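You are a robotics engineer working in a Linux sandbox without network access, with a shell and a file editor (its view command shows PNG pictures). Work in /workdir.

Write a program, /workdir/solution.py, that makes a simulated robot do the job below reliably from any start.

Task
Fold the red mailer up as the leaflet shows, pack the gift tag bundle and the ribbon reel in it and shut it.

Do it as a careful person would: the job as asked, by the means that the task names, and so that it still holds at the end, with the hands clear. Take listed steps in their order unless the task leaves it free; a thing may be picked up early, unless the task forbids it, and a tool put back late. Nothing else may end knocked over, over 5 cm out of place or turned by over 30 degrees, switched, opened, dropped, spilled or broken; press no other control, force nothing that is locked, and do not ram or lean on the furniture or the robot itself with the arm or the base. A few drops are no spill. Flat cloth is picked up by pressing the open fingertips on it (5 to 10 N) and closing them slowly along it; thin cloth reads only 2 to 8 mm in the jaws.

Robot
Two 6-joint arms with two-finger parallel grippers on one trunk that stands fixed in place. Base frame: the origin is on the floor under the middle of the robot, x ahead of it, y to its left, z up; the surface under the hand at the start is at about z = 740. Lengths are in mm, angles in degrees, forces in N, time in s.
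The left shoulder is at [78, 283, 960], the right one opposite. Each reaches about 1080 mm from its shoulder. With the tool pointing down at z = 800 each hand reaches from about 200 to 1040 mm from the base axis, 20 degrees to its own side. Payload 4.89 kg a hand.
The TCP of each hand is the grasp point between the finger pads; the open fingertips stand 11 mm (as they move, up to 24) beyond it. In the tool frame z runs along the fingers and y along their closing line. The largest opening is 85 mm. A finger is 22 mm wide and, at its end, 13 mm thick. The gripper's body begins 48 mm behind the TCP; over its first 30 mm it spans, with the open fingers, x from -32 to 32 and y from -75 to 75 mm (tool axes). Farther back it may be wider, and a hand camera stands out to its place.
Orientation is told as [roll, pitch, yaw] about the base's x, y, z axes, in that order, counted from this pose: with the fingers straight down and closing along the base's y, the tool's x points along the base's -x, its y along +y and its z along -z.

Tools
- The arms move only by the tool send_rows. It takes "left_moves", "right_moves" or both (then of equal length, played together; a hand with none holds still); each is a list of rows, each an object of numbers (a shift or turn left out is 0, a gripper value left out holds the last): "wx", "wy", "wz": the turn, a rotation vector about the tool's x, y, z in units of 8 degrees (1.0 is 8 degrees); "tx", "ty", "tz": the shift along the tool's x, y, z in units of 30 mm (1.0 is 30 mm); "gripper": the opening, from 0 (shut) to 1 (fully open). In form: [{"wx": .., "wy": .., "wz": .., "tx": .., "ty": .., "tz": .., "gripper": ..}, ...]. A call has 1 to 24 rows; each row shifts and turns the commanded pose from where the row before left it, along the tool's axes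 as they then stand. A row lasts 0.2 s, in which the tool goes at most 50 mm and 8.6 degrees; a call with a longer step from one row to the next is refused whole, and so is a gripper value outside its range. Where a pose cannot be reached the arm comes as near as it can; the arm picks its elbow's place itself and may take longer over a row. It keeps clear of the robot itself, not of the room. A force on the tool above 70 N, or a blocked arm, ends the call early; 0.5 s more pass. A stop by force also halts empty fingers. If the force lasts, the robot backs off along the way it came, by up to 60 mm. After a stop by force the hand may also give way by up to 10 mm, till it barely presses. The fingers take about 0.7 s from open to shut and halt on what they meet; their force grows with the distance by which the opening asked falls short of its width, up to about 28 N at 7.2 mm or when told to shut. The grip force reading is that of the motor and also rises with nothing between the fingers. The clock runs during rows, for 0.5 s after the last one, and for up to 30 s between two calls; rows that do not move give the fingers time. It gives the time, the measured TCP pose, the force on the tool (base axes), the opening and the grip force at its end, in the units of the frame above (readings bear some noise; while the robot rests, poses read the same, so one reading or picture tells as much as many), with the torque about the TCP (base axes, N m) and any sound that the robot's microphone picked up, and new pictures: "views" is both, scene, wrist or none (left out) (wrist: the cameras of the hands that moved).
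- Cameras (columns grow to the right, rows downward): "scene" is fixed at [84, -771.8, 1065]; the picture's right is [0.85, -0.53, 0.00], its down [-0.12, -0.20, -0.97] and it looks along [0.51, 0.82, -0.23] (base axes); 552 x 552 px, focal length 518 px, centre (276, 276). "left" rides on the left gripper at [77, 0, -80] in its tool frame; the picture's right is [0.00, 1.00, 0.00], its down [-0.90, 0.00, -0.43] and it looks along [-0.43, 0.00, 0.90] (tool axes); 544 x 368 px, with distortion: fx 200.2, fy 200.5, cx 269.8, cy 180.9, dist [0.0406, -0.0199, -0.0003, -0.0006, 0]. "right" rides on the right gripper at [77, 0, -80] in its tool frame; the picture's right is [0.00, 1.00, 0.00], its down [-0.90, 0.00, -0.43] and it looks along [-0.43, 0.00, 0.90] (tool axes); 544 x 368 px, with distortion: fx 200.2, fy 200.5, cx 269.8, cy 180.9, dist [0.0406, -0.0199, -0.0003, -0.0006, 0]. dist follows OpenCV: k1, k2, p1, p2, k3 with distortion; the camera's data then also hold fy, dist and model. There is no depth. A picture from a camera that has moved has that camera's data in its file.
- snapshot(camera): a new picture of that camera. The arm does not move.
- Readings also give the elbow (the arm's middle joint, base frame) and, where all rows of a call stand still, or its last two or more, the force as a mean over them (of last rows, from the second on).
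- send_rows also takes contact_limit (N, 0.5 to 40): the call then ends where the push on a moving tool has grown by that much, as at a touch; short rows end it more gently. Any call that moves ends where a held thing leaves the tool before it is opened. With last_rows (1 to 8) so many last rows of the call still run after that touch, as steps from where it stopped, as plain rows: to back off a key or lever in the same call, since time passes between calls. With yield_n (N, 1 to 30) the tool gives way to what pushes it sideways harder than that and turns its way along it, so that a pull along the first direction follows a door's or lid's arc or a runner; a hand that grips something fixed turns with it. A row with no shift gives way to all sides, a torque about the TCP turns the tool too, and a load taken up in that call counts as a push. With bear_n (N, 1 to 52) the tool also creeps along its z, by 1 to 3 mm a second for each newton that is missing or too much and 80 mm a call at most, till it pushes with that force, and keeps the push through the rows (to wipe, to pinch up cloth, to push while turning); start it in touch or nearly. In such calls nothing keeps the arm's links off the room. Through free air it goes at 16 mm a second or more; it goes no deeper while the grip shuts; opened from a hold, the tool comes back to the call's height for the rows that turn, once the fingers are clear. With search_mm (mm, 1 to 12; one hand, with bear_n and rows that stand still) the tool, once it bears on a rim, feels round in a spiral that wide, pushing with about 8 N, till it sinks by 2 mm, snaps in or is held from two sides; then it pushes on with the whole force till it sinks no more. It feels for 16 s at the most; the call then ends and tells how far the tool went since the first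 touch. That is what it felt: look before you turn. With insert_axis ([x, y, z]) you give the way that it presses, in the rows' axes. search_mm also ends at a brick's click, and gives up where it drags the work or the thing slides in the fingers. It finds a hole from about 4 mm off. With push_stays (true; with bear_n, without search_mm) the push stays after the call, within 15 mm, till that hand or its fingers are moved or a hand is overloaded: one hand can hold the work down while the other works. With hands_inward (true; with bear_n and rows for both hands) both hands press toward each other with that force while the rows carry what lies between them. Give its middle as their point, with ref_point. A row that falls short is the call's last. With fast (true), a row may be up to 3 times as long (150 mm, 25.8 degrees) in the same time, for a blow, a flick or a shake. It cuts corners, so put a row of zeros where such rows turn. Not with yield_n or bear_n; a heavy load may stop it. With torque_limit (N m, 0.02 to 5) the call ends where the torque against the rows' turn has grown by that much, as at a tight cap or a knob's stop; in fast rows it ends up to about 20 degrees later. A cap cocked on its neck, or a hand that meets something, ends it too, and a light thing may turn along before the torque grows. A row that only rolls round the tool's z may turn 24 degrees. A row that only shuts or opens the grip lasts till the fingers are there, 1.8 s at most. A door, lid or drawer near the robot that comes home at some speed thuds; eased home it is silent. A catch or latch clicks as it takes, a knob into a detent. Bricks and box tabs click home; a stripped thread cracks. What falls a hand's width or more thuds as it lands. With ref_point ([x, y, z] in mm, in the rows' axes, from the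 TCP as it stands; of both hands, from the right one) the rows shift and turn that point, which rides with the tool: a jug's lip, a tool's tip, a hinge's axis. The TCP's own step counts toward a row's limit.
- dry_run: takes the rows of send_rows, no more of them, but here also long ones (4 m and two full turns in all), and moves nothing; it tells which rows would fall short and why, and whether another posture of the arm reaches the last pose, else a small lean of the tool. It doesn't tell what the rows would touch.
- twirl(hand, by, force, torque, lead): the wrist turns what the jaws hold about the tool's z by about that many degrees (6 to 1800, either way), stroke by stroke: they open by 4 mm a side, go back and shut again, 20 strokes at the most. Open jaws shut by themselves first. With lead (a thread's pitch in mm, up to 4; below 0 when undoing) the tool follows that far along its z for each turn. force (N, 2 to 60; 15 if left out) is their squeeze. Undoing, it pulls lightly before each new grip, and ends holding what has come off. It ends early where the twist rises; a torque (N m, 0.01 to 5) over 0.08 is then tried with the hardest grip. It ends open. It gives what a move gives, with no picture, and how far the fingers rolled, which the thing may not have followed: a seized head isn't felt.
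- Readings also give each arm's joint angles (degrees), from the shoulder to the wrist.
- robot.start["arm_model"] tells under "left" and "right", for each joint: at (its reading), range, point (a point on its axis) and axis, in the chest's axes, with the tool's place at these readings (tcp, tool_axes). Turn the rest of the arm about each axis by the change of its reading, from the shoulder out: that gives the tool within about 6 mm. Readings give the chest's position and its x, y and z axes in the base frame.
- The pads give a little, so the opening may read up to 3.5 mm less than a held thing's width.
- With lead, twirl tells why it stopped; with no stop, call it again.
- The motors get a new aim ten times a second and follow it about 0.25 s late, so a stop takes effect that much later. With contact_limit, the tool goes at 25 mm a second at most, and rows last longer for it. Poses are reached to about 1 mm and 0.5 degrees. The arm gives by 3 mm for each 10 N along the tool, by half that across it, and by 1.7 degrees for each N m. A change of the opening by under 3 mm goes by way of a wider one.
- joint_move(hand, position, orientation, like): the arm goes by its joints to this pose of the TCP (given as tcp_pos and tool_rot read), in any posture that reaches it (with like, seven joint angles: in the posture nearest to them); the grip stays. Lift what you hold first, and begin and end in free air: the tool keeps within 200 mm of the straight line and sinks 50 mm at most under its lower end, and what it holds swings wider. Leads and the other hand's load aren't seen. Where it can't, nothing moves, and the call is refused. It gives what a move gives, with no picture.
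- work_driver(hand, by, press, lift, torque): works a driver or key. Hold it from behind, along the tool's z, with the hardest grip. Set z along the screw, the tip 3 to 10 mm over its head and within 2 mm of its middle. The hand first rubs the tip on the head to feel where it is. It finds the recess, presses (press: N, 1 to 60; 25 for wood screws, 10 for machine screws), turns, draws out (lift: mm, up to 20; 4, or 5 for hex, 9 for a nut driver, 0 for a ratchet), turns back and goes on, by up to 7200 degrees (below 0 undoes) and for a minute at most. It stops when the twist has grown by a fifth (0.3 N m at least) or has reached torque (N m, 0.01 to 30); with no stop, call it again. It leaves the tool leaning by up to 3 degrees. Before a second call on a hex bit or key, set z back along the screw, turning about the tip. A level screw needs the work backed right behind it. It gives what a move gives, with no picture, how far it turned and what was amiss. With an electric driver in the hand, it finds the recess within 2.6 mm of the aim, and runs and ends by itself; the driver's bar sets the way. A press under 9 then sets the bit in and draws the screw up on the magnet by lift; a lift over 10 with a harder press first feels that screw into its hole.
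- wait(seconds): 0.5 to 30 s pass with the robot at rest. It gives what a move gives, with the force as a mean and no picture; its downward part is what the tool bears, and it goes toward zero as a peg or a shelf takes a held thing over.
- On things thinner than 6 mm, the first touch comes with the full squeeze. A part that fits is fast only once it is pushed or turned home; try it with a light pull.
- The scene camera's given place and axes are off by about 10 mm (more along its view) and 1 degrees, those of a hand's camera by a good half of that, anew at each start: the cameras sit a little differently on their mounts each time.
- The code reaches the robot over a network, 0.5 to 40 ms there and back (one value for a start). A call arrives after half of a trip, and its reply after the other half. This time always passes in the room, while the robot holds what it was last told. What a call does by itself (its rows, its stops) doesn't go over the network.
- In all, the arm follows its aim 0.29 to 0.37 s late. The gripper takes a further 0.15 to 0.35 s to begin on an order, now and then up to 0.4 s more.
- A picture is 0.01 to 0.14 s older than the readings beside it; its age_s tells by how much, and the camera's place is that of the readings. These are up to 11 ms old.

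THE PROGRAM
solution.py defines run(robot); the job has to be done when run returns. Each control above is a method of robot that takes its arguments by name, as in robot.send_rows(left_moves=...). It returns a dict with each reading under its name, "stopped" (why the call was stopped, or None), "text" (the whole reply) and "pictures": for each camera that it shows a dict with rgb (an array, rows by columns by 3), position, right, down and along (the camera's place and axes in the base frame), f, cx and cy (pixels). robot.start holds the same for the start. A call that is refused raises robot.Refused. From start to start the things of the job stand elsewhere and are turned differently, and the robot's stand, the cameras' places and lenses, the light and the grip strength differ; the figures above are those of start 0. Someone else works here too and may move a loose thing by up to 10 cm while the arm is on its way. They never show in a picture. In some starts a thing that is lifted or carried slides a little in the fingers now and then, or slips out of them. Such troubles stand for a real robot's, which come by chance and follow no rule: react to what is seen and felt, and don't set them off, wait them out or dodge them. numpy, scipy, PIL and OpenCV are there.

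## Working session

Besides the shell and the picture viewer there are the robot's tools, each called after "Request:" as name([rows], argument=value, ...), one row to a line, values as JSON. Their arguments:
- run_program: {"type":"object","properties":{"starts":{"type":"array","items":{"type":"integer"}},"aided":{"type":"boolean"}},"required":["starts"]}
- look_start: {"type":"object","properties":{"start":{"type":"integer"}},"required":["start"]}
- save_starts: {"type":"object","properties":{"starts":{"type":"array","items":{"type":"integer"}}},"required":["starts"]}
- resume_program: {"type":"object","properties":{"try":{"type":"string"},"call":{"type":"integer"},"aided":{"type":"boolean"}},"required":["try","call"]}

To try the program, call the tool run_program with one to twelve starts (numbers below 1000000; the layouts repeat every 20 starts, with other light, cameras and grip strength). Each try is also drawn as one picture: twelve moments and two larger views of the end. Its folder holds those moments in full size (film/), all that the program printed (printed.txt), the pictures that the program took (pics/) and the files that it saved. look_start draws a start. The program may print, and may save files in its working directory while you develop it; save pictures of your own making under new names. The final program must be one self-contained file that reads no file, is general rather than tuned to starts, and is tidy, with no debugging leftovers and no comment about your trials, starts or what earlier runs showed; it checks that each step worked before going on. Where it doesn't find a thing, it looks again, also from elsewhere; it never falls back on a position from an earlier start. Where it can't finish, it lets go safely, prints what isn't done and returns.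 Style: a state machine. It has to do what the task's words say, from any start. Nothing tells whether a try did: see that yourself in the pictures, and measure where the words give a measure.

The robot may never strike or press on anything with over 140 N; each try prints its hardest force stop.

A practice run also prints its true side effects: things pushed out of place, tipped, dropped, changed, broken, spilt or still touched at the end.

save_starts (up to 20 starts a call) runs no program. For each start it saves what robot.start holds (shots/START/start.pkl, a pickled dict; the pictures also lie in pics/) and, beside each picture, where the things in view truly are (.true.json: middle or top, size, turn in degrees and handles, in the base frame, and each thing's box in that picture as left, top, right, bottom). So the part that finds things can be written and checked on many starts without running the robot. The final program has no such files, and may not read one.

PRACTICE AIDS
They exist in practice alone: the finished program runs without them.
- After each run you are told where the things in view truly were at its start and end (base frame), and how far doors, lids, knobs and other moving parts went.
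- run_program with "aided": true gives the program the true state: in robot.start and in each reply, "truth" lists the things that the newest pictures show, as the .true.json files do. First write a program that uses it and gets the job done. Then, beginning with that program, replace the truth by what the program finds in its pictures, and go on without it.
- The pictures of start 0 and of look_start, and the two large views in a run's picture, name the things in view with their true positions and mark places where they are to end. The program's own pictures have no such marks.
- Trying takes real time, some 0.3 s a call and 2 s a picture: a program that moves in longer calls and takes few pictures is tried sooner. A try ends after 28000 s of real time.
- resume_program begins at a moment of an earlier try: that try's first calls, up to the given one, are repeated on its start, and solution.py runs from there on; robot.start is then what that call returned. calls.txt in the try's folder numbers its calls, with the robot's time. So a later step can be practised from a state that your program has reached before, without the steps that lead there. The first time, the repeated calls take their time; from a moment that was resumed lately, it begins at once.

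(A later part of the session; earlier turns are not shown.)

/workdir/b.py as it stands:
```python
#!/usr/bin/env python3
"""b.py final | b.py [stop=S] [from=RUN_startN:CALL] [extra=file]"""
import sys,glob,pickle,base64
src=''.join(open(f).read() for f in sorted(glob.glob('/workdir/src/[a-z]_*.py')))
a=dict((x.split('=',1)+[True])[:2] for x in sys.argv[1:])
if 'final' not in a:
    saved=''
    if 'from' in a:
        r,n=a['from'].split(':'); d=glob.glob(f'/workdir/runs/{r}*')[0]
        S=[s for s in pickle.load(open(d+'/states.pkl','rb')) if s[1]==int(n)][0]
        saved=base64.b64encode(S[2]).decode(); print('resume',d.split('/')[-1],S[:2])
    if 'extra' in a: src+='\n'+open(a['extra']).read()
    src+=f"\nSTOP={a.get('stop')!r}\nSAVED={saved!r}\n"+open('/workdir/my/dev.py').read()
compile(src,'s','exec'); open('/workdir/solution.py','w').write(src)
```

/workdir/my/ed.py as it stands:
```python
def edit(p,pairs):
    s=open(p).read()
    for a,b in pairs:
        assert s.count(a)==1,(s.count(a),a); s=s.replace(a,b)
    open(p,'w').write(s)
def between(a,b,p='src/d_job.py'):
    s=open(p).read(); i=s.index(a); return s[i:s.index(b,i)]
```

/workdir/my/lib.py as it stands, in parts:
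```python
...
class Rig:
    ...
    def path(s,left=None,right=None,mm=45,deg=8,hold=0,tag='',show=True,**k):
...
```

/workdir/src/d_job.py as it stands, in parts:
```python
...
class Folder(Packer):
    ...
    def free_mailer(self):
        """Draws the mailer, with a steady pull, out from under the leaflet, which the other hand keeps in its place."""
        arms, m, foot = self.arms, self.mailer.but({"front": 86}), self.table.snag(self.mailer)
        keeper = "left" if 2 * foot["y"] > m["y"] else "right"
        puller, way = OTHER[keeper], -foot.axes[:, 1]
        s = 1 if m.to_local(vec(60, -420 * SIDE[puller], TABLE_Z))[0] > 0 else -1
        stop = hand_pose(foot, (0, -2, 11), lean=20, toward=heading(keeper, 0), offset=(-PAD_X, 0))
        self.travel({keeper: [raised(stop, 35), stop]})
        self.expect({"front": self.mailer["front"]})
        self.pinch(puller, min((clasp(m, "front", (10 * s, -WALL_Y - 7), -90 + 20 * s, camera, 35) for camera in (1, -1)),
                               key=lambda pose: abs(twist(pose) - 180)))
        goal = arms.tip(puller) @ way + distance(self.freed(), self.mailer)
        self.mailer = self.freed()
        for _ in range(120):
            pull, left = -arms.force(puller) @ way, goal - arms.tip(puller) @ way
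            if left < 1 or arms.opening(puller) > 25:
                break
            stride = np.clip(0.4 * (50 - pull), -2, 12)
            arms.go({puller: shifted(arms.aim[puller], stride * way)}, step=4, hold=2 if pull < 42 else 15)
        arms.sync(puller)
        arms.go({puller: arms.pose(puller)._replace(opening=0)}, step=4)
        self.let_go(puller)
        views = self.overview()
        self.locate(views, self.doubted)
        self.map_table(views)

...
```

```bash
cd /workdir; ./L 058_start80 43 82| grep -E "free_mailer" | cut -c1-130; ./S 058_start85 | cut -c1-400;  ./L 058_start85 0 130| grep -E "free_mailer|LEAF" | cut -c1-130 | head -50; sed -n '/def free_mailer/,/def astray/p' my/src_057/d_job.py
```

```text
#44 92s travel<free_mailer L(6,225,12.5)o0 LEAF[994, 44, 873, -97, 0]
#50 100s free_mailer R(12,-52,11.9)o2 F(-0.2,9.4,0.1) M[676, 228, 743, -99, 0]
#51 102s free_mailer R(12,-53,13.0)o2 F(-0.9,25.6,-0.3) front=82 M[672, 228, 744, -99, 0]
#52 104s free_mailer R(12,-54,12.8)o5 F(-1.4,31.5,-0.3) front=78 M[669, 228, 744, -99, 0]
#53 105s free_mailer R(12,-56,13.7)o7 F(-2.1,36.1,-0.3) front=75
#54 109s free_mailer R(12,-57,14.2)o9 F(-2.2,37.0,-0.4) front=73 M[667, 229, 745, -99, 1]
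#55 113s free_mailer R(12,-57,14.1)o9 F(-2.3,37.9,-0.4)
#56 117s free_mailer R(12,-58,14.4)o10 F(-2.2,38.4,-0.5) M[665, 229, 745, -99, 1]
#57 121s free_mailer R(12,-59,14.7)o11 F(-2.7,37.9,-0.7) front=70
#58 124s free_mailer R(12,-59,15.1)o12 F(-2.1,38.4,-0.6)
#59 128s free_mailer R(12,-60,14.8)o12 F(-2.2,38.4,-0.5) front=68 M[663, 229, 746, -99, 1]
#60 132s free_mailer R(12,-61,14.8)o14 F(-3.1,38.4,-0.6) front=66
#61 136s free_mailer R(12,-61,14.8)o15 F(-2.6,38.6,-0.4) M[661, 229, 746, -99, 1]
#62 140s free_mailer R(12,-61,14.4)o15 F(-2.5,38.8,-0.5)
#63 144s free_mailer R(12,-62,14.1)o16 F(-2.7,38.8,-0.5) front=64
#64 148s free_mailer R(12,-62,13.9)o17 F(-2.4,38.9,-0.4) M[659, 229, 746, -99, 0]
#65 152s free_mailer R(12,-63,14.3)o18 F(-2.5,39.0,-0.4)
#66 155s free_mailer R(12,-63,14.1)o18 F(-1.8,39.1,-0.5) front=61 flap=-2
#67 159s free_mailer R(12,-64,13.8)o19 F(-2.6,39.1,-0.4) M[657, 229, 746, -99, 0]
#68 163s free_mailer R(12,-64,13.9)o19 F(-2.5,39.0,-0.4)
#69 167s free_mailer R(12,-65,13.7)o20 F(-2.6,39.7,-0.4) front=59
#70 171s free_mailer R(12,-65,13.6)o20 F(-2.5,38.9,-0.3) M[655, 229, 746, -99, 0]
#71 175s free_mailer R(12,-66,14.5)o21 F(-2.6,40.1,-0.4)
#72 179s free_mailer R(12,-65,14.4)o21 F(-2.1,39.1,-0.0) flap=-4
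#73 183s free_mailer R(12,-52,10.1)o2 F(-0.6,18.2,-0.0) front=86 flap=0 M[622, 236, 741, -99, 0]
#74 183s free_mailer R(12,-51,10.0)o2 M[625, 236, 741, -99, 0]
#76 186s let_go<free_mailer R(29,-55,58.5)o35
--- runs/058_start85
survey@0 clear_away bundle@12 fold_front@25 clear_away reel@51 free_mailer@65 !! free_mailer: the mailer has been moved recover@69 clear_away reel@80 free_mailer@94 !! free_mailer: the arm was stopped: left hand out of reach, approached as far as the arm can: row 1 (row 1: the arm can't take that pose from this posture; short by 0.0 mm and 4.0 degrees) recover@130 free_mailer@141 !! free_mailer: t

#4 5s travel<overview L(-263,111,330.1)o85 R(77,99,329.9)o85 LEAF[849, -128, 873, -82, 0]
== free_mailer at call 65
#66 134s travel<free_mailer R(-4,193,11.1)o0 M[552, -123, 741, -77, 0] LEAF[858, -106, 873, -77, 0]
!! free_mailer: the mailer has been moved
== free_mailer at call 94
#95 193s travel<free_mailer R(21,189,11.8)o0
#101 202s free_mailer L(-9,-52,11.3)o2 F(0.8,3.3,0.3) lid=2 flap=3 M[543, -124, 742, -77, 1] LEAF[849, -107, 873, -77, 0]
#102 204s free_mailer L(-9,-52,13.0)o2 F(2.7,18.9,-0.6) front=83 M[538, -124, 744, -77, 1] LEAF[844, -106, 873, -77, 0]
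#103 206s free_mailer L(-10,-54,13.8)o4 F(4.4,29.7,-0.4) front=79 M[535, -125, 745, -76, 1] LEAF[841, -106, 873, -76, 0]
#104 207s free_mailer L(-10,-55,14.4)o6 F(5.6,34.2,-0.7) front=76 LEAF[839, -106, 873, -76, 0]
#105 208s free_mailer L(-10,-56,14.7)o8 F(6.4,37.2,-0.7) front=74 M[533, -125, 745, -76, 1]
#106 212s free_mailer L(-10,-57,13.9)o10 F(5.8,38.1,-0.6) front=72
#107 216s free_mailer L(-9,-57,14.3)o10 F(5.6,38.2,-0.9) M[531, -124, 745, -76, 1]
#108 220s free_mailer L(-10,-59,14.3)o11 F(5.6,38.6,-0.7) front=70 LEAF[837, -105, 873, -76, 0]
#109 224s free_mailer L(-10,-59,14.3)o12 F(5.0,38.6,-0.8)
#110 228s free_mailer L(-9,-60,14.7)o14 F(5.4,38.7,-0.9) front=66
#111 231s free_mailer L(-9,-62,14.4)o16 F(5.7,38.9,-0.8) front=64
#112 235s free_mailer L(-10,-62,14.4)o18 F(5.4,39.0,-0.9) front=62
#113 239s free_mailer L(-9,-64,14.4)o19 F(5.3,39.1,-0.8) front=61
#114 243s free_mailer L(-9,-64,15.0)o20 F(5.8,40.3,-1.1) M[530, -124, 747, -76, 1]
#115 247s free_mailer L(-9,-64,14.5)o20 F(5.6,39.8,-1.0)
#116 251s free_mailer L(-10,-64,13.9)o20 F(5.9,40.6,-0.8) front=58
#117 254s free_mailer L(-10,-65,14.7)o22 F(5.8,40.9,-1.0)
#118 258s free_mailer L(-10,-65,14.7)o22 F(6.0,40.5,-1.1)
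#119 262s free_mailer L(-10,-66,14.2)o22 F(8.0,41.2,-1.0) front=56
#120 266s free_mailer L(-9,-66,14.2)o22 F(7.5,40.8,-0.9)
#121 270s free_mailer L(-9,-66,14.2)o22 F(7.1,40.8,-0.7)
#122 274s free_mailer L(-9,-67,14.0)o24 F(6.2,41.4,-1.1)
#123 278s free_mailer L(-10,-67,14.0)o24 F(6.3,41.1,-0.8)
#124 282s free_mailer L(-10,-67,14.0)o24 F(6.5,40.9,-0.9)
#125 285s free_mailer L(-10,-67,14.0)o24 F(6.6,41.0,-0.8)
#126 289s free_mailer L(-10,-69,14.4)o24 F(4.5,36.9,-0.5) front=53 M[529, -124, 744, -76, 0]
#127 293s free_mailer L(-11,-72,14.0)o24 F(4.8,34.6,-0.1) front=51 M[530, -124, 742, -76, 0]
#128 294s free_mailer L(-11,-78,15.7)o25 F(3.5,28.0,3.4) front=43
#129 296s free_mailer L(-11,-78,16.2)o25 F(4.0,21.8,5.8) flap=2 M[533, -125, 741, -76, 1] LEAF[839, -104, 873, -76, 0]
!! free_mailer: the arm was stopped: left hand out of reach, approached as far as the arm can: row 1 (row 1: the arm can't take th
    def free_mailer(self):
        """Draws the mailer, with a steady pull, out from under the leaflet, which the other hand keeps in its place."""
        arms, m, foot = self.arms, self.mailer.but({"front": 86}), self.table.snag(self.mailer)
        keeper = "left" if 2 * foot["y"] > m["y"] else "right"
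        puller, way = OTHER[keeper], -foot.axes[:, 1]
        s = 1 if m.to_local(vec(60, -420 * SIDE[puller], TABLE_Z))[0] > 0 else -1
        stop = hand_pose(foot, (0, -2, 11), lean=20, toward=heading(keeper, 0), offset=(-PAD_X, 0))
        self.travel({keeper: [raised(stop, 35), stop]})
        self.pinch(puller, min((clasp(m, "front", (10 * s, -WALL_Y - 10), -90 + 20 * s, camera, 35) for camera in (1, -1)),
                               key=lambda pose: abs(twist(pose) - 180)))
        goal = arms.tip(puller) @ way + distance(self.freed(), self.mailer)
        self.mailer = self.freed()
        self.expect({"front": 80})
        for _ in range(120):
            pull, left = -arms.force(puller) @ way, goal - arms.tip(puller) @ way
            if left < 1 or arms.opening(puller) > 25:
                break
            stride = np.clip(0.4 * (42 - pull), -2, 12)
            arms.go({puller: shifted(arms.aim[puller], stride * way)}, step=4, hold=2 if pull < 35 else 15)
        arms.sync(puller)
        arms.go({puller: arms.pose(puller)._replace(opening=0)}, step=4)
        self.let_go(puller)
        views = self.overview()
        self.locate(views, self.doubted)
        self.map_table(views)

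    def place(self):
        """Slides the mailer by its front wall to the work spot, where it faces the robot."""
        route = self.route()
        hand = "left" if self.mailer.to_world((0, -WALL_Y, 0))[1] > 0 else "right"
        camera = 1 if wrap(self.mailer["yaw"] - FACING) < 0 else -1
        path = [clasp(stage.but({"front": 86}), "front", (0, -WALL_Y - 24), -90, camera) for stage in route]
        self.stand_aside(OTHER[hand])
        self.pinch(hand, path[0]._replace(opening=40))
        self.arms.go({hand: path}, step=20, spin=5)
        self.mailer = route[-1]
        self.let_go(hand, 40)
        self.inspect()

    def raise_wing(self):
        """Raises the right wing a little, as a handle by which to lift the lid."""
        length = WING_EDGE_X - WING_X
        self.travel({"left": self.at((-10, 165, 5), camera=180, lean=15, toward=180, offset=(PAD_X, 0)),
                     "right": pushing(self.crease(WING_X, 168, 90), -length - 5, 45)})
        self.arms.press("left", 30)
        self.confirm()
        angle = self.mailer["right wing"]
        self.expect({"right wing": 28})
        self.raise_panel("right", self.crease(WING_X, 168, 90), length, angle, ((-35, 18), (-45, 8), (-55, 8)))
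        self.inspect()

    def behind_lid(self, x, radius, angle):
        """The right hand reaching in from the side, with the flat of its fingers on the outside of the lid."""
        point = (x, WALL_Y + radius * cos(angle), radius * sin(angle))
        return self.at(point, camera=180 + min(angle, 90), lean=57, toward=0, offset=(PAD_X, 0))

    def lift_lid(self):
        """Lifts the lid and the back wall by the wing, far enough for the fingers to get under them."""
        def by_wing(angle, radius=31, opening=0):
            mailer = self.mailer.but({"back": angle, "lid": 0, "right wing": 52})
            return clasp(mailer, "right wing", (WING_X + radius, 163), 22, -1, opening)

        self.travel({"right": by_wing(0, 75, 46)})
        self.confirm()
        self.arms.go({"right": by_wing(0, opening=46)}, step=15, hold=2)
        self.shut_on_card("right")
        self.expect({"back": 40, "right wing": 22})
        self.arms.go({"right": [by_wing(angle) for angle in (*range(0, 81, 5), 80, 80, *range(75, 39, -5))]})
        self.arms.grip("right", 30)
        self.arms.go({"right": [by_wing(40, 75, 30), self.behind_lid(150, 105, 22)]})

    def fold_back(self):
        """Folds the back wall, with the lid on it, and then sets the front wall's crease harder."""
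        self.travel({"left": self.at((-170, 0, 5), camera=180, lean=15, toward=180, opening=60, offset=(PAD_X, 0))})
        self.arms.press("left", 30)
        if self.mailer["back"] < 30:
            self.lift_lid()
        else:
            self.travel({"right": self.behind_lid(150, 105, 22)})
        self.expect({"back": 87, "lid": 2})
        path = [self.behind_lid(66, np.interp(angle, (60, 100), (105, 78)), angle) for angle in (*range(22, 140, 10), 146)]
        self.arms.go({"right": path}, step=12)
        self.arms.wait(25)
        path = [self.behind_lid(66, 78, angle) for angle in (125, 105, 85, 65)] + [self.behind_lid(160, 78, 65)]
        self.arms.go({"right": path}, step=20)
        self.expect({"front": 86})
        frame = self.crease(15, -WALL_Y, 0)
        self.travel({"right": pushing(frame, -35, 35)})
        self.arms.go({"right": [pushing(frame, y, z) for y, z in OVER_THE_TOP]}, step=10)
        self.arms.wait(20)
        self.arms.go({"right": [pushing(frame, 15, 38), pushing(frame, -25, 45)]}, step=15)
        self.inspect()

    def hold_front(self, hand):
        """Takes the front wall near the hand's own end, which keeps both it and the mailer in place."""
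        s = SIDE[hand]
        self.pinch(hand, clasp(self.mailer.but({"front": 86}), "front", (40 * s, -WALL_Y - 30), -90 + 28 * s, s, 35))

    def sweep(self, hand, behind, aside, ahead):
        """Folds an upright panel inward. `behind` gives the hand's pose behind it for each angle."""
        start = shifted(behind(0), self.mailer.axes @ vec(0, ahead, 0))
        self.travel({hand: [shifted(start, self.mailer.axes @ vec(aside * SIDE[hand], 0, 10)), start]})
        if self.arms.move({hand: [behind(angle) for angle in range(0, 161, 10)]}, step=10, contact_limit=10):
            self.arms.go({hand: shifted(self.arms.aim[hand], self.mailer.axes @ vec(15 * SIDE[hand], 0, 0))}, step=8)
            raise Trouble("the panel caught on something")
        self.arms.wait(6)
        path = [behind(angle) for angle in (140, 115, 90, 70)]
        self.arms.go({hand: [*path, backed(path[-1], 60)]}, step=20)

    def behind_ear(self, hand, end, angle):
        """The shut fingers behind an ear that is folded by `angle`, leaning so that only their tips touch it."""
        def over(angles, values):
            return np.interp(angle, angles, values)

        radius, gap = 33 if end == "front" else over((40, 100), (33, 28)), 13.5
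        x = SIDE[hand] * (EAR_X + radius * cos(angle) + gap * sin(angle))
        y = WALL_Y - radius * sin(angle) + gap * cos(angle)
        if end == "front":
            return self.at((x, -y, 31), lean=19, toward=heading(hand, -15))
        way = heading(hand, -min(angle, 90))
        return self.at((x, y, over((20, 60), (12, 19))), camera=way, lean=over((40, 100), (42, 26)), toward=way)

    def stands_in(self, ear):
        return ear in self.swept and self.mailer[ear] > 65

    def fold_ears(self, hand):
        self.hold_front(OTHER[hand])
        for end, aside, ahead in (("back", 40, 22), ("front", 0, -18)):
            ear = f"{hand} {end} ear"
            if not self.stands_in(ear):
                self.expect({ear: 45})
                self.sweep(hand, partial(self.behind_ear, hand, end), aside, ahead)
                self.expect({ear: 88})
                self.swept.add(ear)
        self.let_go(OTHER[hand])
        self.expect({"front": 85, "back": 83})
        self.inspect()

    def crease_inner(self, hand):
        """Folds the inner wall right over onto the outer one, after which it stands about upright."""
        s, hinge = SIDE[hand], (TOP_X + INNER_X) / 2
        length, angle = EDGE_X - hinge, self.mailer[f"{hand} inner"]
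        self.travel({hand: pushing(self.crease(s * hinge, -30, 90 * s), -length - 5, 45)})
        self.confirm()
        frame = self.crease(s * hinge, -30, 90 * s)
        self.expect({f"{hand} inner": 88})
        self.raise_panel(hand, frame, length, angle, (*OVER_THE_TOP[:3], (34, 19), *[(38, 7)] * 9))
        self.arms.go({hand: [pushing(frame, y, z) for y, z in ((15, 32), (-20, 45), (-30, 75))]}, step=20)

    def lift_outer(self, hand):
        """Lifts the outer wall by the inner one, far enough for a finger to get under it."""
        s = SIDE[hand]

        def by_inner(angle, opening=0):
            mailer = self.mailer.but({f"{hand} outer": angle, f"{hand} top": 5, f"{hand} inner": 90 - 0.45 * angle})
            return clasp(mailer, f"{hand} inner", (s * (INNER_X + 25), -12), heading(hand, 0), -s, opening)

        self.travel({hand: [backed(by_inner(0, 36), 50), by_inner(0, 36)]}, self.passage(hand))
        self.shut_on_card(hand)
        self.expect({f"{hand} outer": 28, f"{hand} inner": 80})
        self.arms.go({hand: [by_inner(angle) for angle in (*range(5, 61, 5), *range(50, 24, -5))]})
        self.let_go(hand, 30, 45)

    def passage(self, hand):
        """How high a hand has to go on its way to its side wall: not at all if it is beside that already."""
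        x, y, z = self.mailer.to_local(self.arms.tip(hand))
        return TABLE_Z if SIDE[hand] * x > SIDE_X and z < 100 else self.ceiling()

    def astride(self, hand, x, z, lean, opening):
        """The fingers across a side wall, with the tip of the outer pad at (`x`, `z`)."""
        s = SIDE[hand]
        return self.at((s * x, -4, z), lean=lean, toward=heading(hand, 0), opening=opening, offset=(0, -s * opening / 2))

    def turn_side_in(self, hand):
        """Raises the outer wall with the outer pad, then brings the inner wall down with the other finger."""
        self.travel({hand: [self.astride(hand, 175, z, 38, WIDEST) for z in (70, 10)]}, self.passage(hand))
        self.expect({f"{hand} {panel}": 90 for panel in ("outer", "top", "inner")})
        path = [self.astride(hand, SIDE_X + 48 * cos(a) + sin(a), 48 * sin(a) - cos(a), 38, WIDEST) for a in range(20, 91, 10)]
        self.arms.go({hand: path}, step=10)
        self.arms.go({hand: self.astride(hand, SIDE_X + 1, 48, 38, 50)}, step=5, hold=3)
        stages = (48, 20, 46), (48, 8, 42), (44, 0, 38), (36, 0, 32), (30, 0, 24), (27, 0, 17), (26, 0, 10)
        self.arms.go({hand: [self.astride(hand, SIDE_X + 1, *stage) for stage in stages]}, step=3, spin=5, hold=3)

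    def click_tab(self, hand):
        """Presses on the wall's top with the palm, between loose fingers; tells whether its tab clicked home."""
        arms = self.arms

        def along(y, z, lean):
            return self.at((EAR_X * SIDE[hand], y, z), lean=lean, toward=-90, opening=10)

        arms.sounds = ""
        arms.go({hand: [along(-4, 26, 0), along(32, 26, 45), along(32, 21, 45)]}, spin=5, hold=2)
        arms.grip(OTHER[hand], 35)
        arms.go({hand: arms.aim[hand]._replace(opening=5)}, hold=6)
        for _ in range(12):
            if "click" in arms.sounds or arms.force(hand)[2] > 48:
                break
            arms.go({hand: raised(arms.aim[hand], -5 if arms.force(hand)[2] < 18 else -2.5)}, step=2.5, hold=3)
        arms.go({hand: along(32, 20, 45)._replace(opening=5)}, step=5)
        arms.grip(hand, 26)
        arms.go({hand: backed(arms.aim[hand], 70), OTHER[hand]: backed(arms.aim[OTHER[hand]], 50)})
        return "click" in arms.sounds

    def roll_side(self, hand):
        """Rolls a side wall over its two ears and locks it."""
        stood = self.mailer[f"{hand} outer"] > 80
        self.hold_front(OTHER[hand])
        if self.mailer[f"{hand} outer"] < 18:
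            if self.mailer[f"{hand} top"] + self.mailer[f"{hand} inner"] < 70:
                self.crease_inner(hand)
            self.lift_outer(hand)
        self.turn_side_in(hand)
        clicked = self.click_tab(hand)
        self.expect({"back": 83})
        self.inspect()
        if self.mailer[f"{hand} outer"] > 80 and (clicked or stood):
            self.locked.add(hand)
            self.mailer = self.mailer.but({f"{hand} {panel}": 90 for panel in ("outer", "top", "inner")})

    def on_outside(self, panel, y, angles):
        """Where the middle of a panel's outside is at `y` of the flat blank, with its creases at `angles`."""
        R, t = self.mailer.but(angles).frames()[panel]
        return self.mailer.to_local(R @ vec(0, y, 0) + t)

    def behind_wing(self, hand, angle):
        """The shut fingers behind a wing that is folded by `angle`."""
        radius, gap = 32, 12.7
        shift = vec(SIDE[hand] * (WING_X + radius * cos(angle) + gap * sin(angle)), gap * cos(angle) - radius * sin(angle), 0)
        way = heading(hand, -min(angle, 90))
        return self.at(self.on_outside("lid", 170, {}) + shift, camera=way, lean=25, toward=way)

    def fold_wing(self, hand):
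        holder = OTHER[hand]
        s = SIDE[holder]
        self.stand_aside(hand)
        self.pinch(holder, clasp(self.mailer, "lid", (38 * s, FLAP_Y - 12), 90 - 35 * s, s, 50), 70)
        self.expect({f"{hand} wing": 92})
        self.sweep(hand, partial(self.behind_wing, hand), 40, 15)
        self.let_go(holder, 40, 70)
        self.expect({"lid": self.mailer["lid"]})
        self.inspect()

    def hold_box(self):
        """Presses on the top of the left wall, clear of the lid's way."""
        if "left" not in self.arms.pressing:
            pose = self.at((-SIDE_X - 0.8, 0, 63), camera=180, lean=25, toward=180, opening=55, offset=(-6, 0))
            self.approach("left", pose, 30)
            self.arms.press("left", 22)
            if self.mailer.to_local(self.arms.tip("left"))[2] < 45:
                raise Trouble("the box is not under the fingers")

    def crease_flap(self):
        """Creases the flap only just to a right angle: the spring that is left in it keeps the lid shut."""
        def by_flap(share, opening=0):
            mailer = upright.but({"lid": upright["lid"] - 22 * share, "flap": 92 * share})
            return clasp(mailer, "flap", (0, FLAP_Y + 14), 90, -1, opening)

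        self.hold_box()
        upright = self.mailer
        self.travel({"right": [backed(by_flap(0, 50), 50), by_flap(0, 50)]})
        self.shut_on_card("right")
        self.expect({"lid": upright["lid"] - 8, "flap": 52})
        self.arms.go({"right": [by_flap(share) for share in np.linspace(0, 1, 13)]}, spin=5)
        self.arms.wait(4)
        self.arms.go({"right": [by_flap(share) for share in np.linspace(1, 0.55, 6)]}, spin=5)
        self.let_go("right", 30)

    def touching(self, panel, y, angles, edge):
        """The hand upright, with the front (1) or rear (-1) edge of its fingertips on the outside of a panel."""
        return self.at(self.on_outside(panel, y, {"back": 89, **angles}) + (12, 0, 0), opening=24, offset=(edge * PAD_X, 0))

    def lower_lid(self):
        self.hold_box()
        path = [self.touching("lid", FLAP_Y - 12, {"lid": angle}, 1) for angle in (-35, *range(-10, 71, 10))]
        self.travel({"right": path[0]})
        self.expect({"back": 89, "lid": 40, "flap": self.mailer["flap"]})
        self.arms.go({"right": path}, step=12, hold=10)
        self.arms.go({"right": [*path[:3:-1], raised(path[3], 30)]}, step=15)
        self.confirm(["lid"])

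    def tuck_flap(self):
        """Bends the flap in with the fingertips and leads it down behind the front wall."""
        self.hold_box()
        stages = (38, 52), (44, 64), (48, 78), (50, 92), (53, 104), (58, 108), (64, 108), (70, 106)
        path = [self.touching("flap", FLAP_Y + 28, {"lid": lid, "flap": flap}, -1) for lid, flap in stages]
        self.travel({"right": raised(path[0], 25)})
        self.expect({"lid": 71, "flap": 101})
        self.arms.go({"right": path}, step=3, hold=3)
        self.arms.go({"right": shifted(path[-1], self.mailer.axes @ vec(0, -25, 8))}, hold=3)
        self.press_lid()

    def press_lid(self):
        """Pushes the back wall upright, which brings the flap up to the front wall, and presses the lid down."""
        self.hold_box()
        behind, upright = (self.at((10, WALL_Y + gap, 46), opening=24, offset=(PAD_X, 0)) for gap in (22, 0))
        self.travel({"right": behind})
        self.expect({"back": 90, "lid": 90, "flap": 90})
        self.arms.move({"right": upright}, step=3, hold=3, contact_limit=7)
        above, on = (self.at((10, -25, z), opening=36) for z in (110, 62))
        self.arms.go({"right": [behind, raised(behind, 65), above]}, step=20)
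        self.arms.go({"right": on}, step=6, hold=2)
        self.arms.feel("right", vec(0, 0, -7), limit=6)
        self.arms.wait(20)
        self.arms.go({"right": above}, step=6, hold=2)
        self.arms.wait(5)
        self.inspect()


# ------------------------------------------------------------------------------------------------ the state machine
MOST_TRIES = 5


class Job(Folder):
    def next_state(self):
        """The first step, in the leaflet's order, that is still to do by what was last seen; None at the end."""
        m = self.mailer
        if not self.table:
            return "survey",
        for name, frame in self.items.items():
            if not frame:
                return "seek", name
            if len(self.locked) < 2 and self.in_the_way(name):
                return "clear_away", name
        if m["front"] < 62:
            return "fold_front",
        if m["back"] < 30 and self.table.snag(m):
            return "free_mailer",
        if m["flap"] < 30 and (distance(m, self.work_spot()) > 30 or abs(wrap(m["yaw"] - FACING)) > 10):
            return "place",
        if m["back"] < 65:
            return ("raise_wing" if m["back"] < 30 and m["right wing"] < 16 else "fold_back"),
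        for hand in ("right", "left"):
            if hand not in self.locked and not all(self.stands_in(f"{hand} {end} ear") for end in ("back", "front")):
                return "fold_ears", hand
        for hand in ("right", "left"):
            if hand not in self.locked:
                return "roll_side", hand
        for name in ITEMS:
            if name not in self.packed:
                return "pack", name
        for hand in ("right", "left"):
            if m[f"{hand} wing"] < 75:
                return "fold_wing", hand
        if m["flap"] < 30:
            return "crease_flap",
        for state, least in (("lower_lid", 115), ("tuck_flap", 155), ("press_lid", 171)):
            if m["back"] + m["lid"] < least:
                return state,
        return None

    def step(self, name, *arguments):
        getattr(self, name)(*arguments)

    def recover(self):
        self.withdraw()
        if self.table:
            self.look_around()
            self.inspect()


def run(robot):
    job, tries = Job(robot), Counter()
    state = job.next_state()
    while state and tries[state] < MOST_TRIES:
        tries[state] += 1
        try:
            job.step(*state)
            state = job.next_state()
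        except (Trouble, robot.Refused) as trouble:
            print(f"{' '.join(state)}: {trouble}")
            state = ("recover",) if state != ("recover",) else state
        tries[("recover",)] *= state == ("recover",)
    job.withdraw()
    print(f"Not done: {' '.join(job.next_state() or state)} and the steps after it." if state else "The mailer is packed and shut.")
```

```bash
cd /workdir; python3 - <<'E'
import sys; sys.path.insert(0,'my')
from ed import *
edit('src/d_job.py',[('0.4 * (50 - pull)','0.4 * (42 - pull)'),('hold=2 if pull < 42 else 15','hold=2 if pull < 35 else 15')])
E
./b.py
```

```text
(no output)
```

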